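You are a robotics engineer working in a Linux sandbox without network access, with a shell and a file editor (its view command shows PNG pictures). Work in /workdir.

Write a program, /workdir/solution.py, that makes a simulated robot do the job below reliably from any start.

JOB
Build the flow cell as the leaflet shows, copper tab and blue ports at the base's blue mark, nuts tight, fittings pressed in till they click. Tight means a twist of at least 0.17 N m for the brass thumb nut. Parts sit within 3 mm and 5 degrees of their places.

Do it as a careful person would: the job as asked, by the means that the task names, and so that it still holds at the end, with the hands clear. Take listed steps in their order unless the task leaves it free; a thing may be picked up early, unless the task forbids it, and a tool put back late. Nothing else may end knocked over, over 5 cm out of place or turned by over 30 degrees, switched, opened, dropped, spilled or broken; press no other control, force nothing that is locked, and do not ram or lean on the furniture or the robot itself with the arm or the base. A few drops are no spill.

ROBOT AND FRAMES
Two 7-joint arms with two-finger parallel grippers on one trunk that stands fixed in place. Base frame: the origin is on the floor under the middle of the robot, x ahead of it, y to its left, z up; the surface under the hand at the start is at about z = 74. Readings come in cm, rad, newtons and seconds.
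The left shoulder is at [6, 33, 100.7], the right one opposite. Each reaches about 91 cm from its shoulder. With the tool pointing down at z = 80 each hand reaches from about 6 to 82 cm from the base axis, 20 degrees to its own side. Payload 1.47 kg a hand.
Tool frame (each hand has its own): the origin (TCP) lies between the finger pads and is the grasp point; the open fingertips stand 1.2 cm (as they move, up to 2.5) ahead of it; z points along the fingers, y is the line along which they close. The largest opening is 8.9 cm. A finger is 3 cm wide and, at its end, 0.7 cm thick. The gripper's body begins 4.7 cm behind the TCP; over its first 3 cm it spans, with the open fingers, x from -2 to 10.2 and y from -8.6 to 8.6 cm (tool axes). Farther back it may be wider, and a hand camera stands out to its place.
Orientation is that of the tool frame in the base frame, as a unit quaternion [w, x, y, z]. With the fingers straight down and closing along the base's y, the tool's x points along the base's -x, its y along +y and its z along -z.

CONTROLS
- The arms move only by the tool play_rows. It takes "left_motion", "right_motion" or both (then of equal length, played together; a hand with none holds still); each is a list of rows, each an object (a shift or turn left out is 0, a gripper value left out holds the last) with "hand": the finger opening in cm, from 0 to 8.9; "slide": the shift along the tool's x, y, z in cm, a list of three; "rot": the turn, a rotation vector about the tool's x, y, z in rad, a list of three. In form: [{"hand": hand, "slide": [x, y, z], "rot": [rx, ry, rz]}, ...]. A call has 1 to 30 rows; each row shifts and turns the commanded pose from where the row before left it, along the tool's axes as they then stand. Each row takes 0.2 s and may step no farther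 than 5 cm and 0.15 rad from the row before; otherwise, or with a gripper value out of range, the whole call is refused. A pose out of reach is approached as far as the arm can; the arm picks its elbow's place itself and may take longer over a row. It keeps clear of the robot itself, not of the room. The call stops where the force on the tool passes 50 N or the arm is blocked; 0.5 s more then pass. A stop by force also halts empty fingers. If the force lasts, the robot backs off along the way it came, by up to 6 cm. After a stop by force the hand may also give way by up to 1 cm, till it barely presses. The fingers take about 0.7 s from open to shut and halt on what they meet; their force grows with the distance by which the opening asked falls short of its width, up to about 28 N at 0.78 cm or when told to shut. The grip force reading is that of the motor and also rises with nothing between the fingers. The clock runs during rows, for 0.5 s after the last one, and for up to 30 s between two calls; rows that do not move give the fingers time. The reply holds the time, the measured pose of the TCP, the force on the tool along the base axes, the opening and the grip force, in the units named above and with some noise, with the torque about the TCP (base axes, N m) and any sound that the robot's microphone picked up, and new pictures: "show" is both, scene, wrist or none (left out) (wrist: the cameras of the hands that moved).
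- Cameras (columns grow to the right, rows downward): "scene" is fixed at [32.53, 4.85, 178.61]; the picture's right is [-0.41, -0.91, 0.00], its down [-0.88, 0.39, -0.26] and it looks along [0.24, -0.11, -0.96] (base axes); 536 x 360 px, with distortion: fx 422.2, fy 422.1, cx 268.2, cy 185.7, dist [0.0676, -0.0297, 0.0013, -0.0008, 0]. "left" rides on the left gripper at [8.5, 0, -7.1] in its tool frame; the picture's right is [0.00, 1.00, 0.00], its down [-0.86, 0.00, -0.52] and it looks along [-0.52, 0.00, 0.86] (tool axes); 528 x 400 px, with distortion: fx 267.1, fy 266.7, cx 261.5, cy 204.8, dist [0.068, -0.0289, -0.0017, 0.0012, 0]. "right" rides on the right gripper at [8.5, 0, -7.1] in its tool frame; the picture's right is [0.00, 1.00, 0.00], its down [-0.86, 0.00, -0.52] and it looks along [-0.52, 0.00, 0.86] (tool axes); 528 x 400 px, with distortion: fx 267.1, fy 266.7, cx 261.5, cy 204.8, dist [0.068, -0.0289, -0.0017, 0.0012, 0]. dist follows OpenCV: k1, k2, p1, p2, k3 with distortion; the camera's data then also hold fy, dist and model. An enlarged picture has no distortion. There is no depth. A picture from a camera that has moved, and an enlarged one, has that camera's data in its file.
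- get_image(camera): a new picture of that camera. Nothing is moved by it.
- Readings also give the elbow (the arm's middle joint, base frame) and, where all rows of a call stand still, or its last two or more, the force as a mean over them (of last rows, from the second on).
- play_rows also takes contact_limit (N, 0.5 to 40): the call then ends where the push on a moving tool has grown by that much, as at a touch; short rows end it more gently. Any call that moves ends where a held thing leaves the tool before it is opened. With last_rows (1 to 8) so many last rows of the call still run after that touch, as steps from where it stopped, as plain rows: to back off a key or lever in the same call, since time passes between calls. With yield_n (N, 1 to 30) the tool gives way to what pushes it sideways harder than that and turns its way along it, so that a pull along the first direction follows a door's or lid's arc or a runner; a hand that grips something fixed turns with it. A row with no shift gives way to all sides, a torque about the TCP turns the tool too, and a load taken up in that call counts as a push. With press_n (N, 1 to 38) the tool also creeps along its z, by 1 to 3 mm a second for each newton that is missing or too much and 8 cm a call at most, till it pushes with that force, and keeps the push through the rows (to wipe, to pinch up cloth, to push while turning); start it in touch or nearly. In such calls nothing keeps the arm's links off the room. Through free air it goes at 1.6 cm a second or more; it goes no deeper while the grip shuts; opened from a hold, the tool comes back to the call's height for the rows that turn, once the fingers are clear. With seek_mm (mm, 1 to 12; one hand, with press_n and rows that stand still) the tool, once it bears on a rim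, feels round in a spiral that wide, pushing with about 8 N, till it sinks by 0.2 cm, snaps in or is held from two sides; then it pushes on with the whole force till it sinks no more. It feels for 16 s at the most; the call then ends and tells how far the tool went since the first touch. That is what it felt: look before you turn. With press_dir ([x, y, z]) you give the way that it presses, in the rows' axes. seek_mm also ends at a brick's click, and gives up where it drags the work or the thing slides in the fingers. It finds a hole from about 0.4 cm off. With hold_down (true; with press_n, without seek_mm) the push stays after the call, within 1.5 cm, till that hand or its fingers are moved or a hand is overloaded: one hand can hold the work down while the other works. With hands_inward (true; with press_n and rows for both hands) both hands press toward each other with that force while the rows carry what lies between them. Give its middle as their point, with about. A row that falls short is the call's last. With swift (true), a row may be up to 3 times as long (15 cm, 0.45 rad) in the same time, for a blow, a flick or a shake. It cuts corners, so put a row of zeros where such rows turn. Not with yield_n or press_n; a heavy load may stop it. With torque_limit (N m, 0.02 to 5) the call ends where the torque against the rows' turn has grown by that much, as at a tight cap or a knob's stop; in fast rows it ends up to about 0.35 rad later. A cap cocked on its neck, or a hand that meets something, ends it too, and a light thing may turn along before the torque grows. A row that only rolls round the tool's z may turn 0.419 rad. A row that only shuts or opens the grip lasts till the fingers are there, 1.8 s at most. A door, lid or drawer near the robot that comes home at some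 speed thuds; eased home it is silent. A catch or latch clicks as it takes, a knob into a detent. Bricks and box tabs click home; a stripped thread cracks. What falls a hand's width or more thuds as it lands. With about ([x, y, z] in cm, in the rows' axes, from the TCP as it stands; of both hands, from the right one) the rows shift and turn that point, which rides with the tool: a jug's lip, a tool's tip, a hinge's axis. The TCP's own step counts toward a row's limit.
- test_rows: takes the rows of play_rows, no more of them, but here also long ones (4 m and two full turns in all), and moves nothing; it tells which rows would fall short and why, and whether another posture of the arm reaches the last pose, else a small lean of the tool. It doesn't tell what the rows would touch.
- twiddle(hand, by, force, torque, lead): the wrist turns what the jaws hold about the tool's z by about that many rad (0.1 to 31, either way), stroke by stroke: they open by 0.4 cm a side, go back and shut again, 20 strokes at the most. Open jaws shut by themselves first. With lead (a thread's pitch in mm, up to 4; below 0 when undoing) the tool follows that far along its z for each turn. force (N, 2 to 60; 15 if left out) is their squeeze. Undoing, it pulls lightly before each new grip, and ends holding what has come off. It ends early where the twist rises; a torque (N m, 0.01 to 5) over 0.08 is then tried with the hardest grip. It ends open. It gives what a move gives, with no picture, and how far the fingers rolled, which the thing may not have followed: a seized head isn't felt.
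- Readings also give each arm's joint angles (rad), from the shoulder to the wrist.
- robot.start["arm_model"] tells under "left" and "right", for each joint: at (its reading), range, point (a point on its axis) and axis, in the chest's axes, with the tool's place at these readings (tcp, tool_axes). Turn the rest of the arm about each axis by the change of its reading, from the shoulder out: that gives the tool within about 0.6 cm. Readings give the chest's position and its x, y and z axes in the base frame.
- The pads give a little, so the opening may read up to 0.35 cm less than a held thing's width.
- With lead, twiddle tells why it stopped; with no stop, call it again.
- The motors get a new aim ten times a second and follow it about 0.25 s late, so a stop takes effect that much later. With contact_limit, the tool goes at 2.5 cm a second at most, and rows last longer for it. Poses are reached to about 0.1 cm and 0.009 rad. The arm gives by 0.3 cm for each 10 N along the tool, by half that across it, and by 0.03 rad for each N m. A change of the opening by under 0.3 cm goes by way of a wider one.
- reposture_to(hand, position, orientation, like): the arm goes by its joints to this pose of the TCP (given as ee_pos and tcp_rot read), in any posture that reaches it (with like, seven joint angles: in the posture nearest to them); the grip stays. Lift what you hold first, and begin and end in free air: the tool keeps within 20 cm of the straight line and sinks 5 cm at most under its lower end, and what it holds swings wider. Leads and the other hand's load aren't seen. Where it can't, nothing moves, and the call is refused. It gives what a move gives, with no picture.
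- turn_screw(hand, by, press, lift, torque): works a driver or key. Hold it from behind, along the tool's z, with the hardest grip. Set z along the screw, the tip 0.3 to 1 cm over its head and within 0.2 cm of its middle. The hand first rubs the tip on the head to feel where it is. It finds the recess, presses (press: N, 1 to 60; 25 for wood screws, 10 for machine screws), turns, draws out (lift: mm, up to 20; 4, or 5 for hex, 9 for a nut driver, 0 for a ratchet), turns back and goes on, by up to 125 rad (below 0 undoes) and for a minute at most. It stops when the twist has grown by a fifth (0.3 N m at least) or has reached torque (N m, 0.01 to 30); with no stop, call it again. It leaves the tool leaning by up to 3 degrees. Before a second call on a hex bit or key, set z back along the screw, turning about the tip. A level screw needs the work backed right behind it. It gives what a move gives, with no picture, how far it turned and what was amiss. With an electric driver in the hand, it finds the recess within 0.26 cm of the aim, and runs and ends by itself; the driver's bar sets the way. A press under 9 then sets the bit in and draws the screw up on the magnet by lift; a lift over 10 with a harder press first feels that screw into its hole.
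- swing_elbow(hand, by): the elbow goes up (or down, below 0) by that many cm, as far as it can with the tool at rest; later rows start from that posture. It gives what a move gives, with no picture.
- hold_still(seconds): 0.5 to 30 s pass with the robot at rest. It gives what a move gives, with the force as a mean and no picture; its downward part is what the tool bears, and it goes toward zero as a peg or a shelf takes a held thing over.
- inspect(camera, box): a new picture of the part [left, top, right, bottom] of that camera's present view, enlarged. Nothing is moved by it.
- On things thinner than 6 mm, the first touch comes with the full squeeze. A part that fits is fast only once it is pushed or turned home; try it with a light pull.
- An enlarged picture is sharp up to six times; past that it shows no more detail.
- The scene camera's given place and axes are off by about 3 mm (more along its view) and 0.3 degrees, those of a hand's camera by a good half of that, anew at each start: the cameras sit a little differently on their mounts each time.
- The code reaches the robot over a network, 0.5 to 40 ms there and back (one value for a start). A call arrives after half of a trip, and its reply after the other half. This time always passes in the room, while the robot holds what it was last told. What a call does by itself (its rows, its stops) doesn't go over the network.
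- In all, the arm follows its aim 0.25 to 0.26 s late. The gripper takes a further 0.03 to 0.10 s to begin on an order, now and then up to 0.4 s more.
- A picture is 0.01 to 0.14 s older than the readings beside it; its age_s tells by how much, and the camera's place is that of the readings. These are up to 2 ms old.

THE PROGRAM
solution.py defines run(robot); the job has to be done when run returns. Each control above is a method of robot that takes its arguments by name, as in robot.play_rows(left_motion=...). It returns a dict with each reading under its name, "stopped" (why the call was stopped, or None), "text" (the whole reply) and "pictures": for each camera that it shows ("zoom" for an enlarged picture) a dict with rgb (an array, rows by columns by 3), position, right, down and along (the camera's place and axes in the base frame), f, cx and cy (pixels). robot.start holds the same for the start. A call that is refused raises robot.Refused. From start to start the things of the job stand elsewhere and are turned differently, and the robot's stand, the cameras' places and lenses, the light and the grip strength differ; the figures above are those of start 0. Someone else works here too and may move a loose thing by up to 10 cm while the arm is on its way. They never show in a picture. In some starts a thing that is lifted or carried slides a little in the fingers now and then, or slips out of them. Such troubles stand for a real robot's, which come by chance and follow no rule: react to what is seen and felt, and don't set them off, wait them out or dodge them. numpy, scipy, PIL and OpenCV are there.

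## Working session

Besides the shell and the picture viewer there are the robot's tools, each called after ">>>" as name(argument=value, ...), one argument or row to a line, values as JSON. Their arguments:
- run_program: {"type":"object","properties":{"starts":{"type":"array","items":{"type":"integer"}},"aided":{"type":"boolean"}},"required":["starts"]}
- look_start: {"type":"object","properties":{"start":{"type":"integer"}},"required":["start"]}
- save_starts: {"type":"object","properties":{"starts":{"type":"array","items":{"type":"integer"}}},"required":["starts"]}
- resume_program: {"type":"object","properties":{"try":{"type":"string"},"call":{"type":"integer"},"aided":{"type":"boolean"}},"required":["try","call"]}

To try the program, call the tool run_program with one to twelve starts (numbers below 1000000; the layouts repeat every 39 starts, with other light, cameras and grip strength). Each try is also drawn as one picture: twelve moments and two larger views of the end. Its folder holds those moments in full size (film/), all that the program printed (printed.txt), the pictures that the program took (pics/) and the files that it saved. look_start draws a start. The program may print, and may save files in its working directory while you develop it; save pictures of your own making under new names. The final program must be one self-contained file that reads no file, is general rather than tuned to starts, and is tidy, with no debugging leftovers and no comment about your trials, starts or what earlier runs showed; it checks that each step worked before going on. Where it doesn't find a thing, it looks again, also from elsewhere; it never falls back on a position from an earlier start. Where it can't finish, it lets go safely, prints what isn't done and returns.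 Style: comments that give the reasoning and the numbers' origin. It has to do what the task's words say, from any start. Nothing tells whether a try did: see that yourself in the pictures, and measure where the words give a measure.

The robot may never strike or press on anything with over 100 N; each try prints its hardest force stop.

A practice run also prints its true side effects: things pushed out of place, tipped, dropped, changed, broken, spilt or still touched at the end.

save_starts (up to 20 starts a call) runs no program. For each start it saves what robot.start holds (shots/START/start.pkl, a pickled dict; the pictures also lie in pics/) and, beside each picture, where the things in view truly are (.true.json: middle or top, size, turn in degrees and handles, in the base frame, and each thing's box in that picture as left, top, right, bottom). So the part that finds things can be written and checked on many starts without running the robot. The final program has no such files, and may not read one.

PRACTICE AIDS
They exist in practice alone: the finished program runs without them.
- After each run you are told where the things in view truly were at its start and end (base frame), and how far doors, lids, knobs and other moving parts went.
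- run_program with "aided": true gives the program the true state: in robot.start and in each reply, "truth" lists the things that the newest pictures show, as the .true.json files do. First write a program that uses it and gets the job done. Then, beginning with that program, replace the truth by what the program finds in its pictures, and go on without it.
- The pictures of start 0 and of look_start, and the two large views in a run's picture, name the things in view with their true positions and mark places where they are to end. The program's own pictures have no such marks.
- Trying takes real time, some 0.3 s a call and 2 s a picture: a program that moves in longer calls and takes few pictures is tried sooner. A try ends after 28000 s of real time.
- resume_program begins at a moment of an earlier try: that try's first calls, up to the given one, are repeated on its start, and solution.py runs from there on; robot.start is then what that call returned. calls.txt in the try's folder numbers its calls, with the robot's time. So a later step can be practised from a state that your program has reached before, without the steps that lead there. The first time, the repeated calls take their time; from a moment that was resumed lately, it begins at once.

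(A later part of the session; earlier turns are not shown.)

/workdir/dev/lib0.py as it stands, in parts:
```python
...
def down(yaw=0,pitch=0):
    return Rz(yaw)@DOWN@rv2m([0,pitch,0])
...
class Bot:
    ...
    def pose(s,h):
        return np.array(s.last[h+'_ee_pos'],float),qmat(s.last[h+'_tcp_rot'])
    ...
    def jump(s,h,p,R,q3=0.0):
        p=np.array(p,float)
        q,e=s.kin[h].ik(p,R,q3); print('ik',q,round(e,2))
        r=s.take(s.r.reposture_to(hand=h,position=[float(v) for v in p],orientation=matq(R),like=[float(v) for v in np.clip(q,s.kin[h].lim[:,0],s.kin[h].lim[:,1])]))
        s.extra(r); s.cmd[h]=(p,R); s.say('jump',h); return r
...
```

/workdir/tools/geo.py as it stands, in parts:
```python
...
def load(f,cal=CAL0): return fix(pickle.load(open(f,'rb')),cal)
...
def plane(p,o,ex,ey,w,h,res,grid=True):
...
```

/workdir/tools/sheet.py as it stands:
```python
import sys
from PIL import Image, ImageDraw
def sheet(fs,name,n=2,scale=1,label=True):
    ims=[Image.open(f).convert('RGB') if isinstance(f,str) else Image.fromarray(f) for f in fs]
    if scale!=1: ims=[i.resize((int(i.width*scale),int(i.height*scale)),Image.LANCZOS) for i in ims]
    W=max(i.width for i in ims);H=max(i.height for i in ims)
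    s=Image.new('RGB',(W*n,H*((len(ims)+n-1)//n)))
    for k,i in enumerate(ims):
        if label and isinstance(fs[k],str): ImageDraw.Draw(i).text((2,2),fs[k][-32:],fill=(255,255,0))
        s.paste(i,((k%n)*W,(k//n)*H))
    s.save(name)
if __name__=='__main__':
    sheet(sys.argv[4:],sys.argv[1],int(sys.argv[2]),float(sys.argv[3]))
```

>>> resume_program(
  try="009_start0",
  call=136,
  aided=true,
)

```text
start 0: the program ran to its end; ended at 287 s after 100 calls; force stops 0; side effects: none; picture: runs/012_start0/film.png
truly, at the start (base frame, cm): cell base middle [58.4, -12.0, 78.2], turned 15.0 degrees; copper cathode middle [46.8, 16.8, 75.6], turned -177.0 degrees; black gasket middle [48.5, 8.9, 75.6], turned -177.0 degrees; white flow frame middle [69.7, 2.1, 75.9], turned 3.0 degrees; black gasket middle [59.4, 1.5, 75.6], turned 3.0 degrees; orange membrane middle [58.9, 9.5, 75.6], turned 3.0 degrees; black gasket middle [69.3, 10.1, 75.6], turned 3.0 degrees; white flow frame middle [49.0, 0.9, 75.9], turned -177.0 degrees; black gasket middle [58.4, 17.5, 75.6], turned 3.0 degrees; titanium anode middle [70.0, 18.2, 75.6], turned 3.0 degrees; carbon felt pad middle [49.4, -41.2, 74.5], turned -83.0 degrees; cell end plate middle [37.9, -22.1, 74.7], turned 92.0 degrees; brass thumb nut middle [45.7, -13.1, 74.8], turned 9.0 degrees; brass thumb nut middle [53.5, -22.2, 74.8], turned 69.0 degrees; brass thumb nut middle [64.1, -25.1, 74.8], turned 36.0 degrees; brass thumb nut middle [55.8, -39.1, 74.8], turned 66.0 degrees
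truly, at the end (base frame, cm): cell base middle [58.4, -12.1, 78.2], turned 15.0 degrees; black gasket middle [57.9, -8.0, 76.1], turned 15.0 degrees; titanium anode middle [59.5, -11.8, 79.2], turned 15.0 degrees; cell end plate middle [58.4, -12.1, 80.0], turned 15.0 degrees; brass thumb nut middle [45.7, -13.1, 74.8], turned 9.0 degrees; brass thumb nut middle [53.5, -22.2, 74.8], turned 69.0 degrees; brass thumb nut middle [64.1, -25.1, 74.8], turned 36.0 degrees; brass thumb nut middle [55.8, -39.1, 74.8], turned 66.0 degrees; blue hose fitting middle [57.3, -14.0, 81.8], turned -165.0 degrees; blue hose fitting middle [56.6, -11.1, 81.6], turned 90.0 degrees; red hose fitting middle [65.5, -41.7, 75.8], turned -5.0 degrees; red hose fitting middle [86.5, -37.1, 75.8], turned -156.0 degrees; ribbed parts board middle [58.9, 9.5, 74.7], turned -87.0 degrees; fitting holder middle [71.1, -29.2, 74.8], turned -90.0 degrees; flow cell leaflet middle [89.3, -11.4, 87.3], turned -91.0 degrees; blue luer plug middle [62.8, 24.3, 74.6], turned -90.0 degrees
 [ 66.  -31.4  89. ] err [-0.04 -0.15  0.11] [0.    0.    0.003] q [0.005, 0.503, 0.024, 1.581, -0.014, 1.058, -0.225] F [0.7, 0.6, 0.1] T [-0.01, 0.01, 0.0] w 1.25 22.2 t 255.3
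ik [0.412 0.342 0.    1.826 0.    0.973 0.151] 0.0
jump right [ 56.45 -10.94  89.  ] err [ 0.058 -0.072  0.1  ] [-0.003  0.004  0.001] q [0.407, 0.34, 0.007, 1.826, -0.005, 0.972, 0.155] F [0.4, 0.3, 0.2] T [0.02, 0.0, 0.02] w 1.25 22.2 t 256.5
fine right [ 56.45 -10.94  84.9 ] err [-0.002  0.048  0.03 ] [-0.002  0.002 -0.001] q [0.323, 0.4, 0.101, 1.869, -0.054, 0.873, 0.188] F [0.7, -0.3, -0.1] T [-0.02, -0.02, -0.03] w 1.25 22.5 t 257.3
   T blue hose fitting [57.3, -13.9, 81.6] -163.0 0 [79.8, 83.4]
   T blue hose fitting [56.4, -10.9, 83.1] 90.0 0 [81.3, 84.9]
   T red hose fitting [86.5, -37.1, 75.8] -156.0 0 [74.0, 77.6]
   T fitting holder [71.1, -29.2, 74.8] -90.0 0 [74.0, 75.6]
go right [ 56.45 -10.94  83.9 ] err [ 0.048  0.018 -0.04 ] [-0.002  0.002 -0.001] q [0.323, 0.419, 0.099, 1.876, -0.056, 0.846, 0.19] F [0.7, 0.2, -0.6] T [-0.01, -0.02, -0.02] w 1.25 22.4 t 258.9
## down [ 0.1  -0.07  3.06] [0.7, 0.3, 0.9] []
## down [ 0.09 -0.04  2.92] [-0.2, 0.3, -0.5] []
## down [ 0.1  -0.04  2.88] [0.1, 0.1, 1.3] []
## down [ 0.11 -0.03  2.86] [0.8, -0.4, 2.7] []
## down [ 0.06 -0.    2.85] [2.1, 0.1, 1.9] []
## down [0.05 0.01 2.86] [2.7, -0.6, 2.2] []
## down [0.11 0.01 2.73] [1.6, -0.9, 4.5] ['heard: snap']
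## side [0.12 0.01 2.73] [0.0, -0.5, 4.8] []
## side [0.14 0.03 2.73] [-1.8, -3.1, 6.9] []
## side [0.21 0.02 2.73] [-2.0, -2.4, 5.9] []
## side [0.23 0.02 2.73] [-2.6, -2.1, 5.8] []
## side [0.24 0.03 2.73] [-5.2, -3.3, 6.2] []
## back [0.24 0.03 2.73] [-3.8, -2.1, 6.9] []
## back [0.24 0.03 2.73] [-3.6, -1.7, 6.8] []
## back [0.23 0.02 2.73] [-2.0, -0.7, 5.7] []
## back [0.2  0.01 2.73] [1.3, -0.5, 5.3] []
## back [ 0.16 -0.    2.73] [1.8, 0.2, 4.7] []
## down [ 0.13 -0.    2.75] [1.9, 0.1, 5.7] []
## down [ 0.13 -0.    2.75] [-1.0, -0.7, 7.6] []
   | heard: pop
grip right [ 56.45 -10.94  83.9 ] err [ 0.118 -0.052 -0.43 ] [-0.002  0.002 -0.001] q [0.321, 0.428, 0.099, 1.876, -0.058, 0.84, 0.187] F [0.3, -0.7, 0.7] T [0.06, -0.02, 0.0] w 2.03 0.1 t 286.1
go right [ 56.45 -10.94  90.  ] err [ 0.118 -0.022 -0.59 ] [-0.002 -0.    -0.001] q [0.318, 0.342, 0.106, 1.817, -0.044, 0.986, 0.178] F [0.7, -0.9, -0.4] T [0.01, 0.0, 0.0] w 2.03 0.1 t 287.0
   T blue hose fitting [57.3, -14.0, 81.8] -165.0 0 [80.0, 83.6]
   T blue hose fitting [56.6, -11.1, 81.6] 90.0 0 [79.8, 83.4]
```

```bash
cd /workdir; grep "^##\|heard\|T blue" runs/012_start0/printed.txt | cut -c1-120
```

```text
   T blue hose fitting [72.0, -9.0, 82.1] -163.0 0 [80.3, 84.0]
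   T blue hose fitting [71.2, -31.4, 76.5] 90.0 0 [74.7, 78.3]
   T blue hose fitting [57.2, -13.9, 83.1] -163.0 0 [81.3, 84.9]
   T blue hose fitting [71.2, -31.4, 76.5] 90.0 0 [74.7, 78.3]
## down [ 0.1  -0.01  3.16] [4.4, 0.8, 0.5] []
## down [0.11 0.02 3.  ] [3.3, 1.1, 0.4] []
## down [0.11 0.02 2.98] [3.5, 0.1, 0.6] []
## down [ 0.14 -0.    2.89] [3.3, 0.5, 0.0] []
## down [0.16 0.02 2.85] [0.5, 1.0, 1.7] []
## down [0.2  0.05 2.74] [2.4, 0.0, 1.6] ['heard: snap']
## down [0.19 0.04 2.73] [4.0, -0.5, 3.7] []
## down [0.19 0.04 2.73] [4.0, 1.6, 3.1] []
## up [0.19 0.04 2.73] [2.4, 1.4, 2.9] []
## up [0.2  0.05 2.74] [2.6, -0.6, 2.9] []
## up [0.19 0.04 2.74] [5.2, 2.3, -0.4] []
## up [0.19 0.04 2.74] [4.8, 1.1, -0.8] []
## up [0.19 0.04 2.74] [5.7, 2.1, -2.4] []
## up [0.19 0.04 2.74] [6.0, 2.1, -2.4] []
## up [ 0.14 -0.    2.82] [5.8, 1.2, -3.9] []
## up [ 0.13 -0.03  2.95] [4.1, 0.8, -2.8] []
## down [ 0.13 -0.03  2.95] [3.0, 1.7, -1.2] []
## down [ 0.13 -0.01  2.9 ] [3.2, -0.5, -0.6] []
## down [0.13 0.01 2.83] [4.7, 0.9, -1.4] []
## down [ 0.13 -0.    2.78] [3.2, 0.1, -0.2] []
## down [ 0.12 -0.    2.75] [5.1, 0.3, 0.9] []
## down [ 0.12 -0.    2.74] [2.2, -0.5, 1.9] []
## down [ 0.13 -0.01  2.73] [0.7, 1.3, 3.3] []
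## down [ 0.12 -0.01  2.72] [1.5, -0.3, 7.1] []
## hard [ 0.12 -0.01  2.72] [0.6, 0.1, 8.0] []
## hard [ 0.13 -0.01  2.72] [0.5, 0.0, 10.7] []
## hard [0.16 0.01 2.71] [-1.2, -2.3, 11.0] []
## hard [0.17 0.04 2.72] [-0.5, -2.1, 12.7] []
## up [0.18 0.04 2.72] [-0.6, -2.0, 12.0] []
## up [0.19 0.04 2.72] [-0.7, -0.8, 10.2] []
## up [0.19 0.04 2.73] [0.1, -0.5, 7.7] []
## up [0.19 0.05 2.73] [0.4, -0.2, 6.2] []
## up [0.13 0.03 2.74] [1.9, -1.2, 4.4] []
## up [0.12 0.03 2.74] [2.2, -0.2, 2.5] []
## up [0.12 0.03 2.74] [2.8, -0.9, 2.6] []
   T blue hose fitting [57.3, -13.9, 81.6] -163.0 0 [79.8, 83.4]
   T blue hose fitting [71.2, -31.4, 76.5] 90.0 0 [74.7, 78.3]
   T blue hose fitting [57.3, -13.9, 81.6] -163.0 0 [79.8, 83.4]
   T blue hose fitting [57.3, -13.9, 81.6] -163.0 0 [79.8, 83.4]
   T blue hose fitting [56.4, -10.9, 83.1] 90.0 0 [81.3, 84.9]
## down [ 0.1  -0.07  3.06] [0.7, 0.3, 0.9] []
## down [ 0.09 -0.04  2.92] [-0.2, 0.3, -0.5] []
## down [ 0.1  -0.04  2.88] [0.1, 0.1, 1.3] []
## down [ 0.11 -0.03  2.86] [0.8, -0.4, 2.7] []
## down [ 0.06 -0.    2.85] [2.1, 0.1, 1.9] []
## down [0.05 0.01 2.86] [2.7, -0.6, 2.2] []
## down [0.11 0.01 2.73] [1.6, -0.9, 4.5] ['heard: snap']
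## side [0.12 0.01 2.73] [0.0, -0.5, 4.8] []
## side [0.14 0.03 2.73] [-1.8, -3.1, 6.9] []
## side [0.21 0.02 2.73] [-2.0, -2.4, 5.9] []
## side [0.23 0.02 2.73] [-2.6, -2.1, 5.8] []
## side [0.24 0.03 2.73] [-5.2, -3.3, 6.2] []
## back [0.24 0.03 2.73] [-3.8, -2.1, 6.9] []
## back [0.24 0.03 2.73] [-3.6, -1.7, 6.8] []
## back [0.23 0.02 2.73] [-2.0, -0.7, 5.7] []
## back [0.2  0.01 2.73] [1.3, -0.5, 5.3] []
## back [ 0.16 -0.    2.73] [1.8, 0.2, 4.7] []
## down [ 0.13 -0.    2.75] [1.9, 0.1, 5.7] []
## down [ 0.13 -0.    2.75] [-1.0, -0.7, 7.6] []
   | heard: pop
   T blue hose fitting [57.3, -14.0, 81.8] -165.0 0 [80.0, 83.6]
   T blue hose fitting [56.6, -11.1, 81.6] 90.0 0 [79.8, 83.4]
```

```bash
cd /workdir; ls runs/006_start0/*.pkl; python - <<'E'
import pickle,numpy as np
np.set_printoptions(precision=2,suppress=True,linewidth=160)
s=pickle.load(open('shots/0/start.pkl','rb'))
print([k for k in s]); m=s['arm_model']['right']
for k,v in m.items(): print(k,np.array(v).tolist())
import glob
for f in sorted(glob.glob('runs/006_start0/*.pkl')):
    p=pickle.load(open(f,'rb')); print(f,p['position'],p['along'],p['f'],p.get('tcp',[0])[0],p.get('width'))
E
cat dev/e2.py | head -30
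```

```text
runs/006_start0/fing0.pkl
runs/006_start0/fing1.2.pkl
runs/006_start0/fing2.5.pkl
runs/006_start0/fing5.pkl
runs/006_start0/fing7.pkl
runs/006_start0/fing8.9.pkl
runs/006_start0/own0.pkl
runs/006_start0/own1.2.pkl
runs/006_start0/own2.5.pkl
runs/006_start0/own5.pkl
runs/006_start0/own7.pkl
runs/006_start0/own8.9.pkl
runs/006_start0/side.pkl
runs/006_start0/side2.pkl
['stopped', 'text', 't', 'left_ee_pos', 'left_tcp_rot', 'left_wrist_force', 'left_ft_torque', 'left_width', 'left_grip_force', 'left_joint angles', 'left_elbow', 'right_ee_pos', 'right_tcp_rot', 'right_wrist_force', 'right_ft_torque', 'right_width', 'right_grip_force', 'right_joint angles', 'right_elbow', 'chest position', 'chest axes', 'pictures', 'arm_model']
at [0.78767, -0.48276, -0.40753, 2.20243, -0.18815, 1.39068, -2.68554]
range [[-3.05433, 3.05433], [-2.02458, 2.05949], [-3.05433, 3.05433], [-0.05236, 3.15905], [-3.05433, 3.05433], [-1.65806, 3.10669], [-3.05433, 3.05433]]
point [[6.0, -33.0, 0.0], [6.0, -33.0, 0.0], [-3.6, -42.64, 25.95], [0.89, -41.08, 28.19], [33.0, -26.93, 29.54], [33.0, -26.93, 29.54], [39.82, -23.58, 19.85]]
axis [[0.0, 0.0, 1.0], [-0.7087, 0.7055, 0.0], [-0.3275, -0.329, 0.8857], [-0.4029, 0.8965, 0.184], [0.8831, 0.4337, -0.1791], [-0.4408, 0.8976, 0.0], [0.0, 0.0, -1.0]]
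slides [False, False, False, False, False, False, False]
tcp [39.82, -23.58, 4.87]
tool_axes [[-1.0, -0.0005, 0.0], [-0.0005, 1.0, 0.0], [0.0, 0.0, -1.0]]
runs/006_start0/fing0.pkl [45.03 14.   99.96] [-0. -1.  0.] 645.7 [ 45.03   3.54 103.64] 8.86
runs/006_start0/fing1.2.pkl [45.03 14.   99.96] [-0. -1.  0.] 645.7 [ 45.03   3.54 103.64] 8.86
runs/006_start0/fing2.5.pkl [45.03 13.99 99.96] [-0. -1.  0.] 645.7 [ 45.03   3.54 103.64] 8.86
runs/006_start0/fing5.pkl [45.03 14.   99.96] [-0. -1.  0.] 645.7 [ 45.03   3.54 103.64] 8.86
runs/006_start0/fing7.pkl [45.03 14.   99.96] [-0. -1.  0.] 645.7 [ 45.03   3.54 103.64] 8.86
runs/006_start0/fing8.9.pkl [45.03 14.   99.96] [-0. -1.  0.] 645.7 [ 45.03   3.54 103.65] 8.86
runs/006_start0/own0.pkl [ 44.96   0.49 107.12] [ 0.   -0.52 -0.86] 267.1 [44.99 -7.99 99.99] 0.0
runs/006_start0/own1.2.pkl [ 44.96   0.49 107.12] [ 0.   -0.52 -0.86] 267.1 [44.99 -7.99 99.99] 1.21
runs/006_start0/own2.5.pkl [ 44.96   0.49 107.12] [ 0.   -0.52 -0.86] 267.1 [44.99 -7.99 99.99] 2.5
runs/006_start0/own5.pkl [ 44.96   0.49 107.12] [ 0.   -0.52 -0.86] 267.1 [44.99 -7.99 99.99] 4.99
runs/006_start0/own7.pkl [ 44.96   0.49 107.12] [ 0.   -0.52 -0.86] 267.1 [44.99 -7.99 99.99] 6.99
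runs/006_start0/own8.9.pkl [ 44.96   0.49 107.12] [ 0.   -0.52 -0.86] 267.1 [44.99 -7.99 99.99] 8.91
runs/006_start0/side.pkl [45.03 14.   99.96] [-0. -1.  0.] 267.1 [ 45.03   3.54 103.64] 8.86
runs/006_start0/side2.pkl [45.03 13.99 99.96] [-0. -1.  0.] 267.1 [ 45.03   3.54 103.64] 8.86
def run(robot):
    b=Bot(robot); t0=time.time()
    h='right'; D=np.radians
    b.go('left',[35,35,105])
    B=np.array([58.4,-12,76.])
    y=D(15)
    def look(h,X,dist,yaw,pitch,half,name,full=False):
        p,R=look_pose(X,dist,yaw,pitch)
        p0,R0=b.cmd[h]
        try:
            if p0[2]<95: b.go(h,[p0[0],p0[1],95])
            b.jump(h,[p[0],p[1],max(p[2],95)],R)
        except robot.Refused as e:
            print('refused',e); return
        b.go(h,p,R); b.play(h,[{}]*3); b.say('still',h)
        if full: b.pic(h,name+'f')
        b.zoom_at(h,X,half,name)
    for k,(yaw,pitch,dist) in enumerate([(y-D(30),0,26),(y-D(90),0,26),(y-D(180),0,26),(y+D(90),0,26),(y+D(90),-0.3,28)]):
        look(h,B+[0,0,2],dist,yaw,pitch,10,f'base{k}')
    b.zoom_at(h,B+[1,-4,-1],7,'label')
    E=np.array([37.9,-22.1,75.4])
    for k,(yaw,pitch,dist) in enumerate([(D(-30),0,20),(D(-120),0,20),(D(-210),0,20),(D(-300),0,20),(D(-90),0.5,20)]):
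        look(h,E,dist,yaw,pitch,8,f'end{k}')
    # small steps
    for d in (0.02,0.02,0.02,0.05,0.05,-0.05,-0.05,-0.1):
        b.go(h,b.cmd[h][0]+[d,0,0])
    F=np.array([72.5,-27,76.])
    for k,(yaw,pitch,dist) in enumerate([(D(-20),0,24),(D(-60),-0.2,24)]):
        look(h,F,dist,yaw,pitch,9,f'hold{k}',True)
    F=np.array([74,-9,75.])
```

```bash
cd /workdir; cat > /tmp/f.py <<'E'
exec(open('/workdir/tools/geo.py').read())
ims=[]
for n in ('side','side2'):
    p=load(f'runs/006_start0/{n}.pkl',np.zeros(6))
    ims.append(cv2.resize(p['rgb'],(792,600)))
for n in ('fing2.5','fing5'):
    p=load(f'runs/006_start0/{n}.pkl',np.zeros(6))
    ims.append(plane(p,[44.99,-6.5,99.99],[1,0,0],[0,0,1],8,6,0.02))
sheet(ims,'/tmp/a.png',2,0.8)
E
python /tmp/f.py; grep -n "side" -B3 -A3 dev/e3.py | head -40
```

```text
32-    cam=np.array([45,14,100.]); b.jump('left',cam-Rl@np.array([8.5,0,-7.1]),Rl)
33-    for w in (8.9,7,5,2.5,1.2,0):
34-        b.grip(h,w,3); b.zoom_at('left',b.pose(h)[0]+[0,0,2],9,f'fing{w}'); b.pic(h,f'own{w}')
35:    b.pic('left','side')
36:    b.jump(h,[45,-8,100],down(D(0))); b.grip(h,5,3); b.pic('left','side2')
37-    print('real',time.time()-t0)
```

View /tmp/a.png

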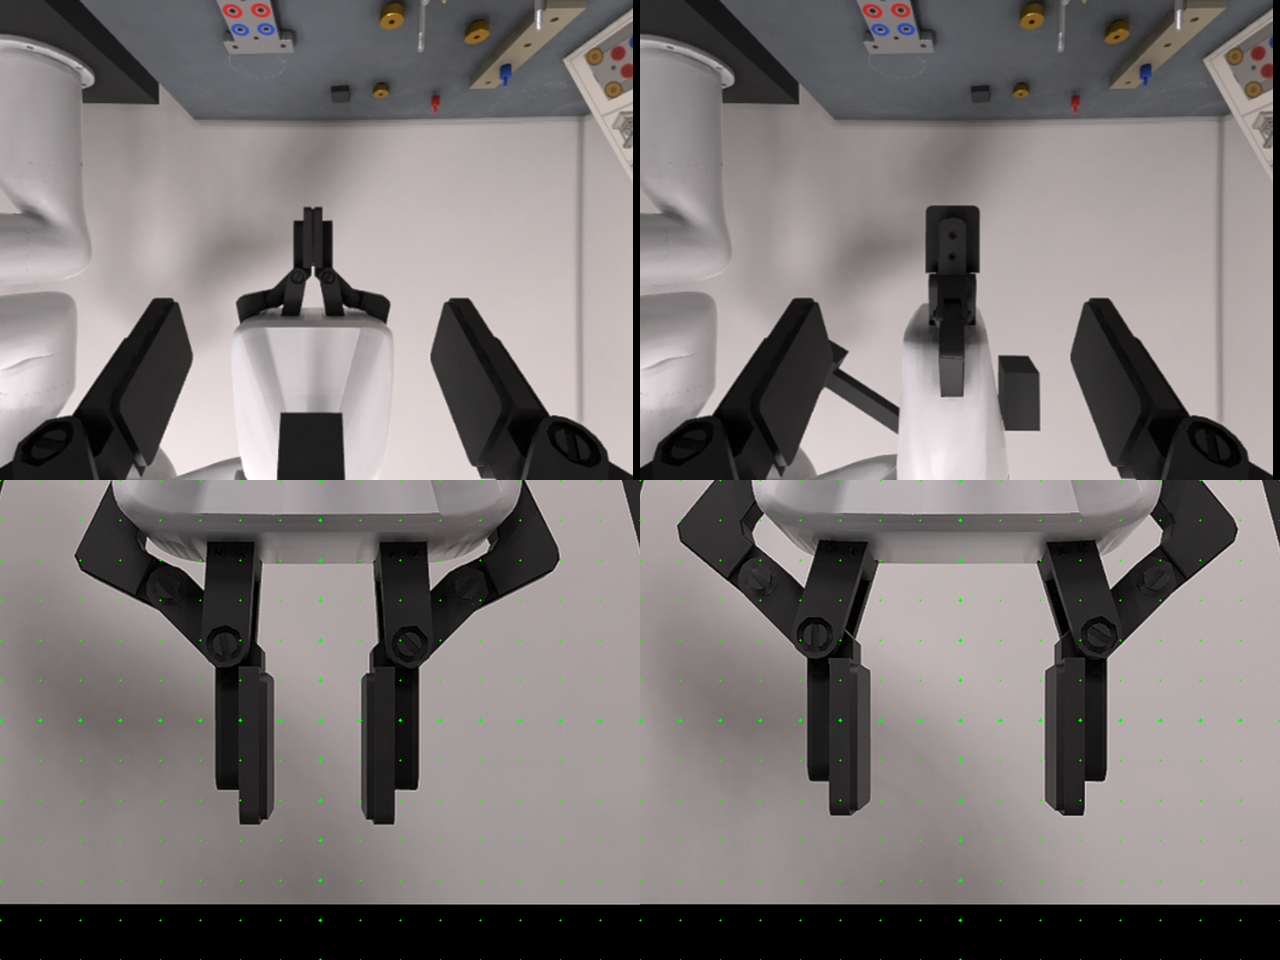

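```bash
cd /workdir; cat > dev/e9.py <<'E'
def run(robot):
    b=Bot(robot); D=np.radians; h='right'; out=[]
    b.say=lambda *a:None
    import builtins; pr=builtins.print; builtins.print=lambda *a,**k:None
    b.jump('left',[25,42,105],down(D(150)))
    for k,(cam,pitch,yaw) in enumerate([((44,-33,118),14,180),((60,-31,118),14,180),((72,-33,117),20,180),((66,-3,116),26,190),((59,0,118),16,190),((46,5,118),14,190)]):
        R=down(D(yaw),D(-pitch)*-1); 
        if R[0,2]<0: R=down(D(yaw),-D(pitch))
        p=np.array(cam,float)-R@[8.5,0,-7.1]
        try: b.jump(h,p,R)
        except robot.Refused as e: pr('refused',k,e); continue
        r=robot.inspect(camera=h,box=[99,0,429,250]); p=dict(r['pictures']['zoom']); p['truth']=r.get('truth'); p['tcp']=b.pose(h); out.append(p)
        if k in(1,2,5):
            r=robot.get_image(camera=h); p=dict(r['pictures'][h]); p['truth']=r.get('truth'); p['tcp']=b.pose(h); out.append(p)
    pickle.dump(out,open('survey.pkl','wb'))
    builtins.print=pr
E
cat dev/lib0.py dev/e9.py > solution.py
```

```text
(no output)
```

>>> run_program(
  starts=[0,1,2,3,4,5,6,7,8,9],
  aided=true,
)

```text
start 0: the program ran to its end; ended at 16 s after 16 calls; force stops 0; side effects: none; picture: runs/013_start0/film.png
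truly, at the start (base frame, cm): cell base middle [58.4, -12.0, 78.2], turned 15.0 degrees; copper cathode middle [46.8, 16.8, 75.6], turned -177.0 degrees; black gasket middle [48.5, 8.9, 75.6], turned -177.0 degrees; white flow frame middle [69.7, 2.1, 75.9], turned 3.0 degrees; black gasket middle [59.4, 1.5, 75.6], turned 3.0 degrees; orange membrane middle [58.9, 9.5, 75.6], turned 3.0 degrees; black gasket middle [69.3, 10.1, 75.6], turned 3.0 degrees; white flow frame middle [49.0, 0.9, 75.9], turned -177.0 degrees; black gasket middle [58.4, 17.5, 75.6], turned 3.0 degrees; titanium anode middle [70.0, 18.2, 75.6], turned 3.0 degrees; carbon felt pad middle [49.4, -41.2, 74.5], turned -83.0 degrees; cell end plate middle [37.9, -22.1, 74.7], turned 92.0 degrees; brass thumb nut middle [45.7, -13.1, 74.8], turned 9.0 degrees; brass thumb nut middle [53.5, -22.2, 74.8], turned 69.0 degrees; brass thumb nut middle [64.1, -25.1, 74.8], turned 36.0 degrees; brass thumb nut middle [55.8, -39.1, 74.8], turned 66.0 degrees
truly, at the end (base frame, cm): cell base middle [58.4, -12.0, 78.2], turned 15.0 degrees; copper cathode middle [46.8, 16.8, 75.6], turned -177.0 degrees; black gasket middle [48.5, 8.9, 75.6], turned -177.0 degrees; white flow frame middle [69.7, 2.1, 75.9], turned 3.0 degrees; black gasket middle [59.4, 1.5, 75.6], turned 3.0 degrees; orange membrane middle [58.9, 9.5, 75.6], turned 3.0 degrees; black gasket middle [69.3, 10.1, 75.6], turned 3.0 degrees; white flow frame middle [49.0, 0.9, 75.9], turned -177.0 degrees; black gasket middle [58.4, 17.5, 75.6], turned 3.0 degrees; titanium anode middle [70.0, 18.2, 75.6], turned 3.0 degrees; carbon felt pad middle [49.4, -41.2, 74.5], turned -83.0 degrees; cell end plate middle [37.9, -22.1, 74.7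], turned 92.0 degrees; brass thumb nut middle [45.7, -13.1, 74.8], turned 9.0 degrees; brass thumb nut middle [53.5, -22.2, 74.8], turned 69.0 degrees; brass thumb nut middle [64.1, -25.1, 74.8], turned 36.0 degrees; brass thumb nut middle [55.8, -39.1, 74.8], turned 66.0 degrees

start 1: the program ran to its end; ended at 14 s after 16 calls; force stops 0; side effects: none; picture: runs/013_start1/film.png
truly, at the start (base frame, cm): cell base middle [58.6, -14.4, 78.2], turned -47.0 degrees; copper cathode middle [50.4, 15.5, 75.6], turned 176.0 degrees; black gasket middle [51.1, 7.4, 75.6], turned 176.0 degrees; white flow frame middle [71.3, -1.9, 75.9], turned -4.0 degrees; black gasket middle [60.9, -1.2, 75.6], turned -4.0 degrees; orange membrane middle [61.4, 6.8, 75.6], turned -4.0 degrees; black gasket middle [71.8, 6.1, 75.6], turned -4.0 degrees; white flow frame middle [50.6, -0.6, 75.9], turned 176.0 degrees; black gasket middle [61.9, 14.8, 75.6], turned -4.0 degrees; titanium anode middle [73.5, 14.0, 75.6], turned -4.0 degrees; carbon felt pad middle [90.4, -35.9, 74.5], turned -79.0 degrees; cell end plate middle [44.3, -29.9, 74.7], turned 81.0 degrees; brass thumb nut middle [74.0, -16.3, 74.8], turned 48.0 degrees; brass thumb nut middle [57.3, -27.2, 74.8], turned -164.0 degrees; brass thumb nut middle [62.6, -38.3, 74.8], turned 143.0 degrees; brass thumb nut middle [65.6, -33.3, 74.8], turned 50.0 degrees
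truly, at the end (base frame, cm): cell base middle [58.6, -14.4, 78.2], turned -47.0 degrees; copper cathode middle [50.4, 15.5, 75.6], turned 176.0 degrees; black gasket middle [51.1, 7.4, 75.6], turned 176.0 degrees; white flow frame middle [71.3, -1.9, 75.9], turned -4.0 degrees; black gasket middle [60.9, -1.2, 75.6], turned -4.0 degrees; orange membrane middle [61.4, 6.8, 75.6], turned -4.0 degrees; black gasket middle [71.8, 6.1, 75.6], turned -4.0 degrees; white flow frame middle [50.6, -0.6, 75.9], turned 176.0 degrees; black gasket middle [61.9, 14.8, 75.6], turned -4.0 degrees; titanium anode middle [73.5, 14.0, 75.6], turned -4.0 degrees; carbon felt pad middle [90.4, -35.9, 74.5], turned -79.0 degrees; cell end plate middle [44.3, -29.9, 74.7], turned 81.0 degrees; brass thumb nut middle [74.0, -16.3, 74.8], turned 48.0 degrees; brass thumb nut middle [57.3, -27.2, 74.8], turned -164.0 degrees; brass thumb nut middle [62.6, -38.3, 74.8], turned 143.0 degrees; brass thumb nut middle [65.6, -33.3, 74.8], turned 50.0 degrees

start 2: the program ran to its end; ended at 15 s after 16 calls; force stops 0; side effects: none; picture: runs/013_start2/film.png
truly, at the start (base frame, cm): cell base middle [65.6, -9.5, 78.2], turned 18.0 degrees; copper cathode middle [51.2, 19.6, 75.6], turned 175.0 degrees; black gasket middle [51.7, 11.5, 75.6], turned 175.0 degrees; white flow frame middle [71.8, 1.8, 75.9], turned -5.0 degrees; black gasket middle [61.4, 2.7, 75.6], turned -5.0 degrees; orange membrane middle [62.1, 10.7, 75.6], turned -5.0 degrees; black gasket middle [72.4, 9.8, 75.6], turned -5.0 degrees; white flow frame middle [51.0, 3.5, 75.9], turned 175.0 degrees; black gasket middle [62.7, 18.6, 75.6], turned -5.0 degrees; titanium anode middle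 [74.3, 17.7, 75.6], turned -5.0 degrees; carbon felt pad middle [48.9, -34.8, 74.5], turned -63.0 degrees; cell end plate middle [47.2, -20.1, 74.7], turned -172.0 degrees; brass thumb nut middle [61.6, -20.2, 74.8], turned 99.0 degrees; brass thumb nut middle [57.5, -26.3, 74.8], turned 88.0 degrees; brass thumb nut middle [62.5, -31.0, 74.8], turned -1.0 degrees; brass thumb nut middle [54.6, -33.0, 74.8], turned 29.0 degrees
truly, at the end (base frame, cm): cell base middle [65.6, -9.5, 78.2], turned 18.0 degrees; copper cathode middle [51.2, 19.6, 75.6], turned 175.0 degrees; black gasket middle [51.7, 11.5, 75.6], turned 175.0 degrees; white flow frame middle [71.8, 1.8, 75.9], turned -5.0 degrees; black gasket middle [61.4, 2.7, 75.6], turned -5.0 degrees; orange membrane middle [62.1, 10.7, 75.6], turned -5.0 degrees; black gasket middle [72.4, 9.8, 75.6], turned -5.0 degrees; white flow frame middle [51.0, 3.5, 75.9], turned 175.0 degrees; black gasket middle [62.7, 18.6, 75.6], turned -5.0 degrees; titanium anode middle [74.3, 17.7, 75.6], turned -5.0 degrees; carbon felt pad middle [48.9, -34.8, 74.5], turned -63.0 degrees; cell end plate middle [47.2, -20.1, 74.7], turned -172.0 degrees; brass thumb nut middle [61.6, -20.2, 74.8], turned 99.0 degrees; brass thumb nut middle [57.5, -26.3, 74.8], turned 88.0 degrees; brass thumb nut middle [62.5, -31.0, 74.8], turned -1.0 degrees; brass thumb nut middle [54.6, -33.0, 74.8], turned 29.0 degrees

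start 3: the program ran to its end; ended at 15 s after 16 calls; force stops 0; side effects: none; picture: runs/013_start3/film.png
truly, at the start (base frame, cm): cell base middle [51.9, -13.3, 78.2], turned 10.0 degrees; copper cathode middle [51.1, 20.0, 75.6], turned 174.0 degrees; black gasket middle [51.5, 11.9, 75.6], turned 174.0 degrees; white flow frame middle [71.5, 1.9, 75.9], turned -6.0 degrees; black gasket middle [61.1, 2.9, 75.6], turned -6.0 degrees; orange membrane middle [61.9, 10.9, 75.6], turned -6.0 degrees; black gasket middle [72.2, 9.9, 75.6], turned -6.0 degrees; white flow frame middle [50.8, 4.0, 75.9], turned 174.0 degrees; black gasket middle [62.7, 18.9, 75.6], turned -6.0 degrees; titanium anode middle [74.2, 17.7, 75.6], turned -6.0 degrees; carbon felt pad middle [52.2, -41.8, 74.5], turned 22.0 degrees; cell end plate middle [40.3, -31.9, 74.7], turned 81.0 degrees; brass thumb nut middle [63.6, -11.6, 74.8], turned -94.0 degrees; brass thumb nut middle [62.2, -21.0, 74.8], turned 83.0 degrees; brass thumb nut middle [59.0, -31.9, 74.8], turned 100.0 degrees; brass thumb nut middle [51.7, -34.0, 74.8], turned 31.0 degrees
truly, at the end (base frame, cm): cell base middle [51.9, -13.3, 78.2], turned 10.0 degrees; copper cathode middle [51.1, 20.0, 75.6], turned 174.0 degrees; black gasket middle [51.5, 11.9, 75.6], turned 174.0 degrees; white flow frame middle [71.5, 1.9, 75.9], turned -6.0 degrees; black gasket middle [61.1, 2.9, 75.6], turned -6.0 degrees; orange membrane middle [61.9, 10.9, 75.6], turned -6.0 degrees; black gasket middle [72.2, 9.9, 75.6], turned -6.0 degrees; white flow frame middle [50.8, 4.0, 75.9], turned 174.0 degrees; black gasket middle [62.7, 18.9, 75.6], turned -6.0 degrees; titanium anode middle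 [74.2, 17.7, 75.6], turned -6.0 degrees; carbon felt pad middle [52.2, -41.8, 74.5], turned 22.0 degrees; cell end plate middle [40.3, -31.9, 74.7], turned 81.0 degrees; brass thumb nut middle [63.6, -11.6, 74.8], turned -94.0 degrees; brass thumb nut middle [62.2, -21.0, 74.8], turned 83.0 degrees; brass thumb nut middle [59.0, -31.9, 74.8], turned 100.0 degrees; brass thumb nut middle [51.7, -34.0, 74.8], turned 31.0 degrees

start 4: the program ran to its end; ended at 16 s after 16 calls; force stops 0; side effects: none; picture: runs/013_start4/film.png
truly, at the start (base frame, cm): cell base middle [56.0, -8.0, 78.2], turned -89.0 degrees; copper cathode middle [51.2, 19.5, 75.6], turned -180.0 degrees; black gasket middle [52.4, 11.5, 75.6], turned -180.0 degrees; white flow frame middle [73.2, 3.5, 75.9], turned 0.0 degrees; black gasket middle [62.8, 3.5, 75.6], turned 0.0 degrees; orange membrane middle [62.8, 11.5, 75.6], turned 0.0 degrees; black gasket middle [73.2, 11.5, 75.6], turned 0.0 degrees; white flow frame middle [52.4, 3.5, 75.9], turned -180.0 degrees; black gasket middle [62.8, 19.5, 75.6], turned 0.0 degrees; titanium anode middle [74.4, 19.5, 75.6], turned 0.0 degrees; carbon felt pad middle [58.3, -32.2, 74.5], turned -36.0 degrees; cell end plate middle [38.9, -8.8, 74.7], turned -56.0 degrees; brass thumb nut middle [63.9, -16.8, 74.8], turned 76.0 degrees; brass thumb nut middle [51.7, -28.2, 74.8], turned 86.0 degrees; brass thumb nut middle [66.7, -41.8, 74.8], turned 88.0 degrees; brass thumb nut middle [52.7, -37.7, 74.8], turned -168.0 degrees
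truly, at the end (base frame, cm): cell base middle [56.0, -8.0, 78.2], turned -89.0 degrees; copper cathode middle [51.2, 19.5, 75.6], turned -180.0 degrees; black gasket middle [52.4, 11.5, 75.6], turned -180.0 degrees; white flow frame middle [73.2, 3.5, 75.9], turned 0.0 degrees; black gasket middle [62.8, 3.5, 75.6], turned 0.0 degrees; orange membrane middle [62.8, 11.5, 75.6], turned 0.0 degrees; black gasket middle [73.2, 11.5, 75.6], turned 0.0 degrees; white flow frame middle [52.4, 3.5, 75.9], turned -180.0 degrees; black gasket middle [62.8, 19.5, 75.6], turned 0.0 degrees; titanium anode middle [74.4, 19.5, 75.6], turned 0.0 degrees; carbon felt pad middle [58.3, -32.2, 74.5], turned -36.0 degrees; cell end plate middle [38.9, -8.8, 74.7], turned -56.0 degrees; brass thumb nut middle [63.9, -16.8, 74.8], turned 76.0 degrees; brass thumb nut middle [51.7, -28.2, 74.8], turned 86.0 degrees; brass thumb nut middle [66.7, -41.8, 74.8], turned 88.0 degrees; brass thumb nut middle [52.7, -37.7, 74.8], turned -168.0 degrees

start 5: the program ran to its end; ended at 12 s after 16 calls; force stops 0; side effects: none; picture: runs/013_start5/film.png
truly, at the start (base frame, cm): cell base middle [51.7, -10.4, 78.2], turned 167.0 degrees; copper cathode middle [43.1, 23.6, 75.6], turned 176.0 degrees; black gasket middle [43.8, 15.5, 75.6], turned 176.0 degrees; white flow frame middle [64.0, 6.1, 75.9], turned -4.0 degrees; black gasket middle [53.6, 6.8, 75.6], turned -4.0 degrees; orange membrane middle [54.1, 14.8, 75.6], turned -4.0 degrees; black gasket middle [64.5, 14.1, 75.6], turned -4.0 degrees; white flow frame middle [43.2, 7.5, 75.9], turned 176.0 degrees; black gasket middle [54.7, 22.8, 75.6], turned -4.0 degrees; titanium anode middle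 [66.3, 22.0, 75.6], turned -4.0 degrees; carbon felt pad middle [56.1, -37.4, 74.5], turned 177.0 degrees; cell end plate middle [50.7, -25.4, 74.7], turned -112.0 degrees; brass thumb nut middle [70.2, -13.8, 74.8], turned -78.0 degrees; brass thumb nut middle [61.2, -22.7, 74.8], turned 69.0 degrees; brass thumb nut middle [60.5, -32.2, 74.8], turned 104.0 degrees; brass thumb nut middle [63.7, -37.1, 74.8], turned 2.0 degrees
truly, at the end (base frame, cm): cell base middle [51.7, -10.4, 78.2], turned 167.0 degrees; copper cathode middle [43.1, 23.6, 75.6], turned 176.0 degrees; black gasket middle [43.8, 15.5, 75.6], turned 176.0 degrees; white flow frame middle [64.0, 6.1, 75.9], turned -4.0 degrees; black gasket middle [53.6, 6.8, 75.6], turned -4.0 degrees; orange membrane middle [54.1, 14.8, 75.6], turned -4.0 degrees; black gasket middle [64.5, 14.1, 75.6], turned -4.0 degrees; white flow frame middle [43.2, 7.5, 75.9], turned 176.0 degrees; black gasket middle [54.7, 22.8, 75.6], turned -4.0 degrees; titanium anode middle [66.3, 22.0, 75.6], turned -4.0 degrees; carbon felt pad middle [56.1, -37.4, 74.5], turned 177.0 degrees; cell end plate middle [50.7, -25.4, 74.7], turned -112.0 degrees; brass thumb nut middle [70.2, -13.8, 74.8], turned -78.0 degrees; brass thumb nut middle [61.2, -22.7, 74.8], turned 69.0 degrees; brass thumb nut middle [60.5, -32.2, 74.8], turned 104.0 degrees; brass thumb nut middle [63.7, -37.1, 74.8], turned 2.0 degrees

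start 6: the program ran to its end; ended at 13 s after 16 calls; force stops 0; side effects: none; picture: runs/013_start6/film.png
truly, at the start (base frame, cm): cell base middle [68.0, -6.5, 78.2], turned -179.0 degrees; copper cathode middle [48.1, 18.9, 75.6], turned -174.0 degrees; black gasket middle [50.1, 11.1, 75.6], turned -174.0 degrees; white flow frame middle [71.7, 5.4, 75.9], turned 6.0 degrees; black gasket middle [61.4, 4.3, 75.6], turned 6.0 degrees; orange membrane middle [60.5, 12.2, 75.6], turned 6.0 degrees; black gasket middle [70.8, 13.3, 75.6], turned 6.0 degrees; white flow frame middle [51.0, 3.1, 75.9], turned -174.0 degrees; black gasket middle [59.6, 20.2, 75.6], turned 6.0 degrees; titanium anode middle [71.2, 21.4, 75.6], turned 6.0 degrees; carbon felt pad middle [57.0, -6.1, 74.5], turned -75.0 degrees; cell end plate middle [45.6, -28.6, 74.7], turned 26.0 degrees; brass thumb nut middle [55.5, -17.4, 74.8], turned 126.0 degrees; brass thumb nut middle [58.4, -24.5, 74.8], turned 71.0 degrees; brass thumb nut middle [57.5, -31.6, 74.8], turned 79.0 degrees; brass thumb nut middle [61.6, -38.0, 74.8], turned -57.0 degrees
truly, at the end (base frame, cm): cell base middle [68.0, -6.5, 78.2], turned -179.0 degrees; copper cathode middle [48.1, 18.9, 75.6], turned -174.0 degrees; black gasket middle [50.1, 11.1, 75.6], turned -174.0 degrees; white flow frame middle [71.7, 5.4, 75.9], turned 6.0 degrees; black gasket middle [61.4, 4.3, 75.6], turned 6.0 degrees; orange membrane middle [60.5, 12.2, 75.6], turned 6.0 degrees; black gasket middle [70.8, 13.3, 75.6], turned 6.0 degrees; white flow frame middle [51.0, 3.1, 75.9], turned -174.0 degrees; black gasket middle [59.6, 20.2, 75.6], turned 6.0 degrees; titanium anode middle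 [71.2, 21.4, 75.6], turned 6.0 degrees; carbon felt pad middle [57.0, -6.1, 74.5], turned -75.0 degrees; cell end plate middle [45.6, -28.6, 74.7], turned 26.0 degrees; brass thumb nut middle [55.5, -17.4, 74.8], turned 126.0 degrees; brass thumb nut middle [58.4, -24.5, 74.8], turned 71.0 degrees; brass thumb nut middle [57.5, -31.6, 74.8], turned 79.0 degrees; blue hose fitting middle [63.8, -19.1, 75.8], turned -11.0 degrees

start 7: the program ran to its end; ended at 15 s after 16 calls; force stops 0; side effects: none; picture: runs/013_start7/film.png
truly, at the start (base frame, cm): cell base middle [53.2, -11.2, 78.2], turned -144.0 degrees; copper cathode middle [45.7, 17.7, 75.6], turned -179.0 degrees; black gasket middle [47.1, 9.7, 75.6], turned -179.0 degrees; white flow frame middle [68.0, 2.2, 75.9], turned 1.0 degrees; black gasket middle [57.6, 2.0, 75.6], turned 1.0 degrees; orange membrane middle [57.5, 10.0, 75.6], turned 1.0 degrees; black gasket middle [67.9, 10.2, 75.6], turned 1.0 degrees; white flow frame middle [47.2, 1.7, 75.9], turned -179.0 degrees; black gasket middle [57.3, 18.0, 75.6], turned 1.0 degrees; titanium anode middle [68.9, 18.2, 75.6], turned 1.0 degrees; carbon felt pad middle [39.5, -40.7, 74.5], turned 100.0 degrees; cell end plate middle [44.7, -28.4, 74.7], turned 136.0 degrees; brass thumb nut middle [68.4, -8.3, 74.8], turned 11.0 degrees; brass thumb nut middle [65.9, -21.8, 74.8], turned -164.0 degrees; brass thumb nut middle [64.3, -39.6, 74.8], turned 93.0 degrees; brass thumb nut middle [55.6, -40.6, 74.8], turned -74.0 degrees
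truly, at the end (base frame, cm): cell base middle [53.2, -11.2, 78.2], turned -144.0 degrees; copper cathode middle [45.7, 17.7, 75.6], turned -179.0 degrees; black gasket middle [47.1, 9.7, 75.6], turned -179.0 degrees; white flow frame middle [68.0, 2.2, 75.9], turned 1.0 degrees; black gasket middle [57.6, 2.0, 75.6], turned 1.0 degrees; orange membrane middle [57.5, 10.0, 75.6], turned 1.0 degrees; black gasket middle [67.9, 10.2, 75.6], turned 1.0 degrees; white flow frame middle [47.2, 1.7, 75.9], turned -179.0 degrees; black gasket middle [57.3, 18.0, 75.6], turned 1.0 degrees; titanium anode middle [68.9, 18.2, 75.6], turned 1.0 degrees; carbon felt pad middle [39.5, -40.7, 74.5], turned 100.0 degrees; cell end plate middle [44.7, -28.4, 74.7], turned 136.0 degrees; brass thumb nut middle [68.4, -8.3, 74.8], turned 11.0 degrees; brass thumb nut middle [65.9, -21.8, 74.8], turned -164.0 degrees; brass thumb nut middle [64.3, -39.6, 74.8], turned 93.0 degrees; brass thumb nut middle [55.6, -40.6, 74.8], turned -74.0 degrees

start 8: the program ran to its end; ended at 14 s after 16 calls; force stops 0; side effects: none; picture: runs/013_start8/film.png
truly, at the start (base frame, cm): cell base middle [67.8, -9.0, 78.2], turned -144.0 degrees; copper cathode middle [43.3, 23.2, 75.6], turned 175.0 degrees; black gasket middle [43.9, 15.2, 75.6], turned 175.0 degrees; white flow frame middle [64.0, 5.6, 75.9], turned -5.0 degrees; black gasket middle [53.6, 6.4, 75.6], turned -5.0 degrees; orange membrane middle [54.3, 14.4, 75.6], turned -5.0 degrees; black gasket middle [64.6, 13.5, 75.6], turned -5.0 degrees; white flow frame middle [43.3, 7.2, 75.9], turned 175.0 degrees; black gasket middle [54.9, 22.3, 75.6], turned -5.0 degrees; titanium anode middle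 [66.5, 21.4, 75.6], turned -5.0 degrees; carbon felt pad middle [51.1, -41.6, 74.5], turned 103.0 degrees; cell end plate middle [38.0, -16.7, 74.7], turned 88.0 degrees; brass thumb nut middle [52.1, -21.9, 74.8], turned 81.0 degrees; brass thumb nut middle [59.9, -30.9, 74.8], turned 51.0 degrees; brass thumb nut middle [62.0, -37.5, 74.8], turned 82.0 degrees; brass thumb nut middle [47.8, -32.5, 74.8], turned 61.0 degrees
truly, at the end (base frame, cm): cell base middle [67.8, -9.0, 78.2], turned -144.0 degrees; copper cathode middle [43.3, 23.2, 75.6], turned 175.0 degrees; black gasket middle [43.9, 15.2, 75.6], turned 175.0 degrees; white flow frame middle [64.0, 5.6, 75.9], turned -5.0 degrees; black gasket middle [53.6, 6.4, 75.6], turned -5.0 degrees; orange membrane middle [54.3, 14.4, 75.6], turned -5.0 degrees; black gasket middle [64.6, 13.5, 75.6], turned -5.0 degrees; white flow frame middle [43.3, 7.2, 75.9], turned 175.0 degrees; black gasket middle [54.9, 22.3, 75.6], turned -5.0 degrees; titanium anode middle [66.5, 21.4, 75.6], turned -5.0 degrees; carbon felt pad middle [51.1, -41.6, 74.5], turned 103.0 degrees; cell end plate middle [38.0, -16.7, 74.7], turned 88.0 degrees; brass thumb nut middle [52.1, -21.9, 74.8], turned 81.0 degrees; brass thumb nut middle [59.9, -30.9, 74.8], turned 51.0 degrees; brass thumb nut middle [62.0, -37.5, 74.8], turned 82.0 degrees; brass thumb nut middle [47.8, -32.5, 74.8], turned 61.0 degrees

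start 9: the program ran to its end; ended at 13 s after 16 calls; force stops 0; side effects: none; picture: runs/013_start9/film.png
truly, at the start (base frame, cm): cell base middle [55.9, -9.0, 78.2], turned 47.0 degrees; copper cathode middle [51.6, 22.6, 75.6], turned 178.0 degrees; black gasket middle [52.6, 14.6, 75.6], turned 178.0 degrees; white flow frame middle [73.1, 6.0, 75.9], turned -2.0 degrees; black gasket middle [62.7, 6.3, 75.6], turned -2.0 degrees; orange membrane middle [63.0, 14.3, 75.6], turned -2.0 degrees; black gasket middle [73.3, 14.0, 75.6], turned -2.0 degrees; white flow frame middle [52.3, 6.6, 75.9], turned 178.0 degrees; black gasket middle [63.2, 22.3, 75.6], turned -2.0 degrees; titanium anode middle [74.8, 22.0, 75.6], turned -2.0 degrees; carbon felt pad middle [72.3, -10.6, 74.5], turned 66.0 degrees; cell end plate middle [39.1, -12.3, 74.7], turned -125.0 degrees; brass thumb nut middle [52.8, -20.6, 74.8], turned 106.0 degrees; brass thumb nut middle [58.5, -21.3, 74.8], turned -63.0 degrees; brass thumb nut middle [63.8, -24.9, 74.8], turned 52.0 degrees; brass thumb nut middle [51.2, -31.4, 74.8], turned 142.0 degrees
truly, at the end (base frame, cm): cell base middle [55.9, -9.0, 78.2], turned 47.0 degrees; copper cathode middle [51.6, 22.6, 75.6], turned 178.0 degrees; black gasket middle [52.6, 14.6, 75.6], turned 178.0 degrees; white flow frame middle [73.1, 6.0, 75.9], turned -2.0 degrees; black gasket middle [62.7, 6.3, 75.6], turned -2.0 degrees; orange membrane middle [63.0, 14.3, 75.6], turned -2.0 degrees; black gasket middle [73.3, 14.0, 75.6], turned -2.0 degrees; white flow frame middle [52.3, 6.6, 75.9], turned 178.0 degrees; black gasket middle [63.2, 22.3, 75.6], turned -2.0 degrees; titanium anode middle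 [74.8, 22.0, 75.6], turned -2.0 degrees; carbon felt pad middle [72.3, -10.6, 74.5], turned 66.0 degrees; cell end plate middle [39.1, -12.3, 74.7], turned -125.0 degrees; brass thumb nut middle [52.8, -20.6, 74.8], turned 106.0 degrees; brass thumb nut middle [58.5, -21.3, 74.8], turned -63.0 degrees; brass thumb nut middle [63.8, -24.9, 74.8], turned 52.0 degrees; brass thumb nut middle [51.2, -31.4, 74.8], turned 142.0 degrees
```

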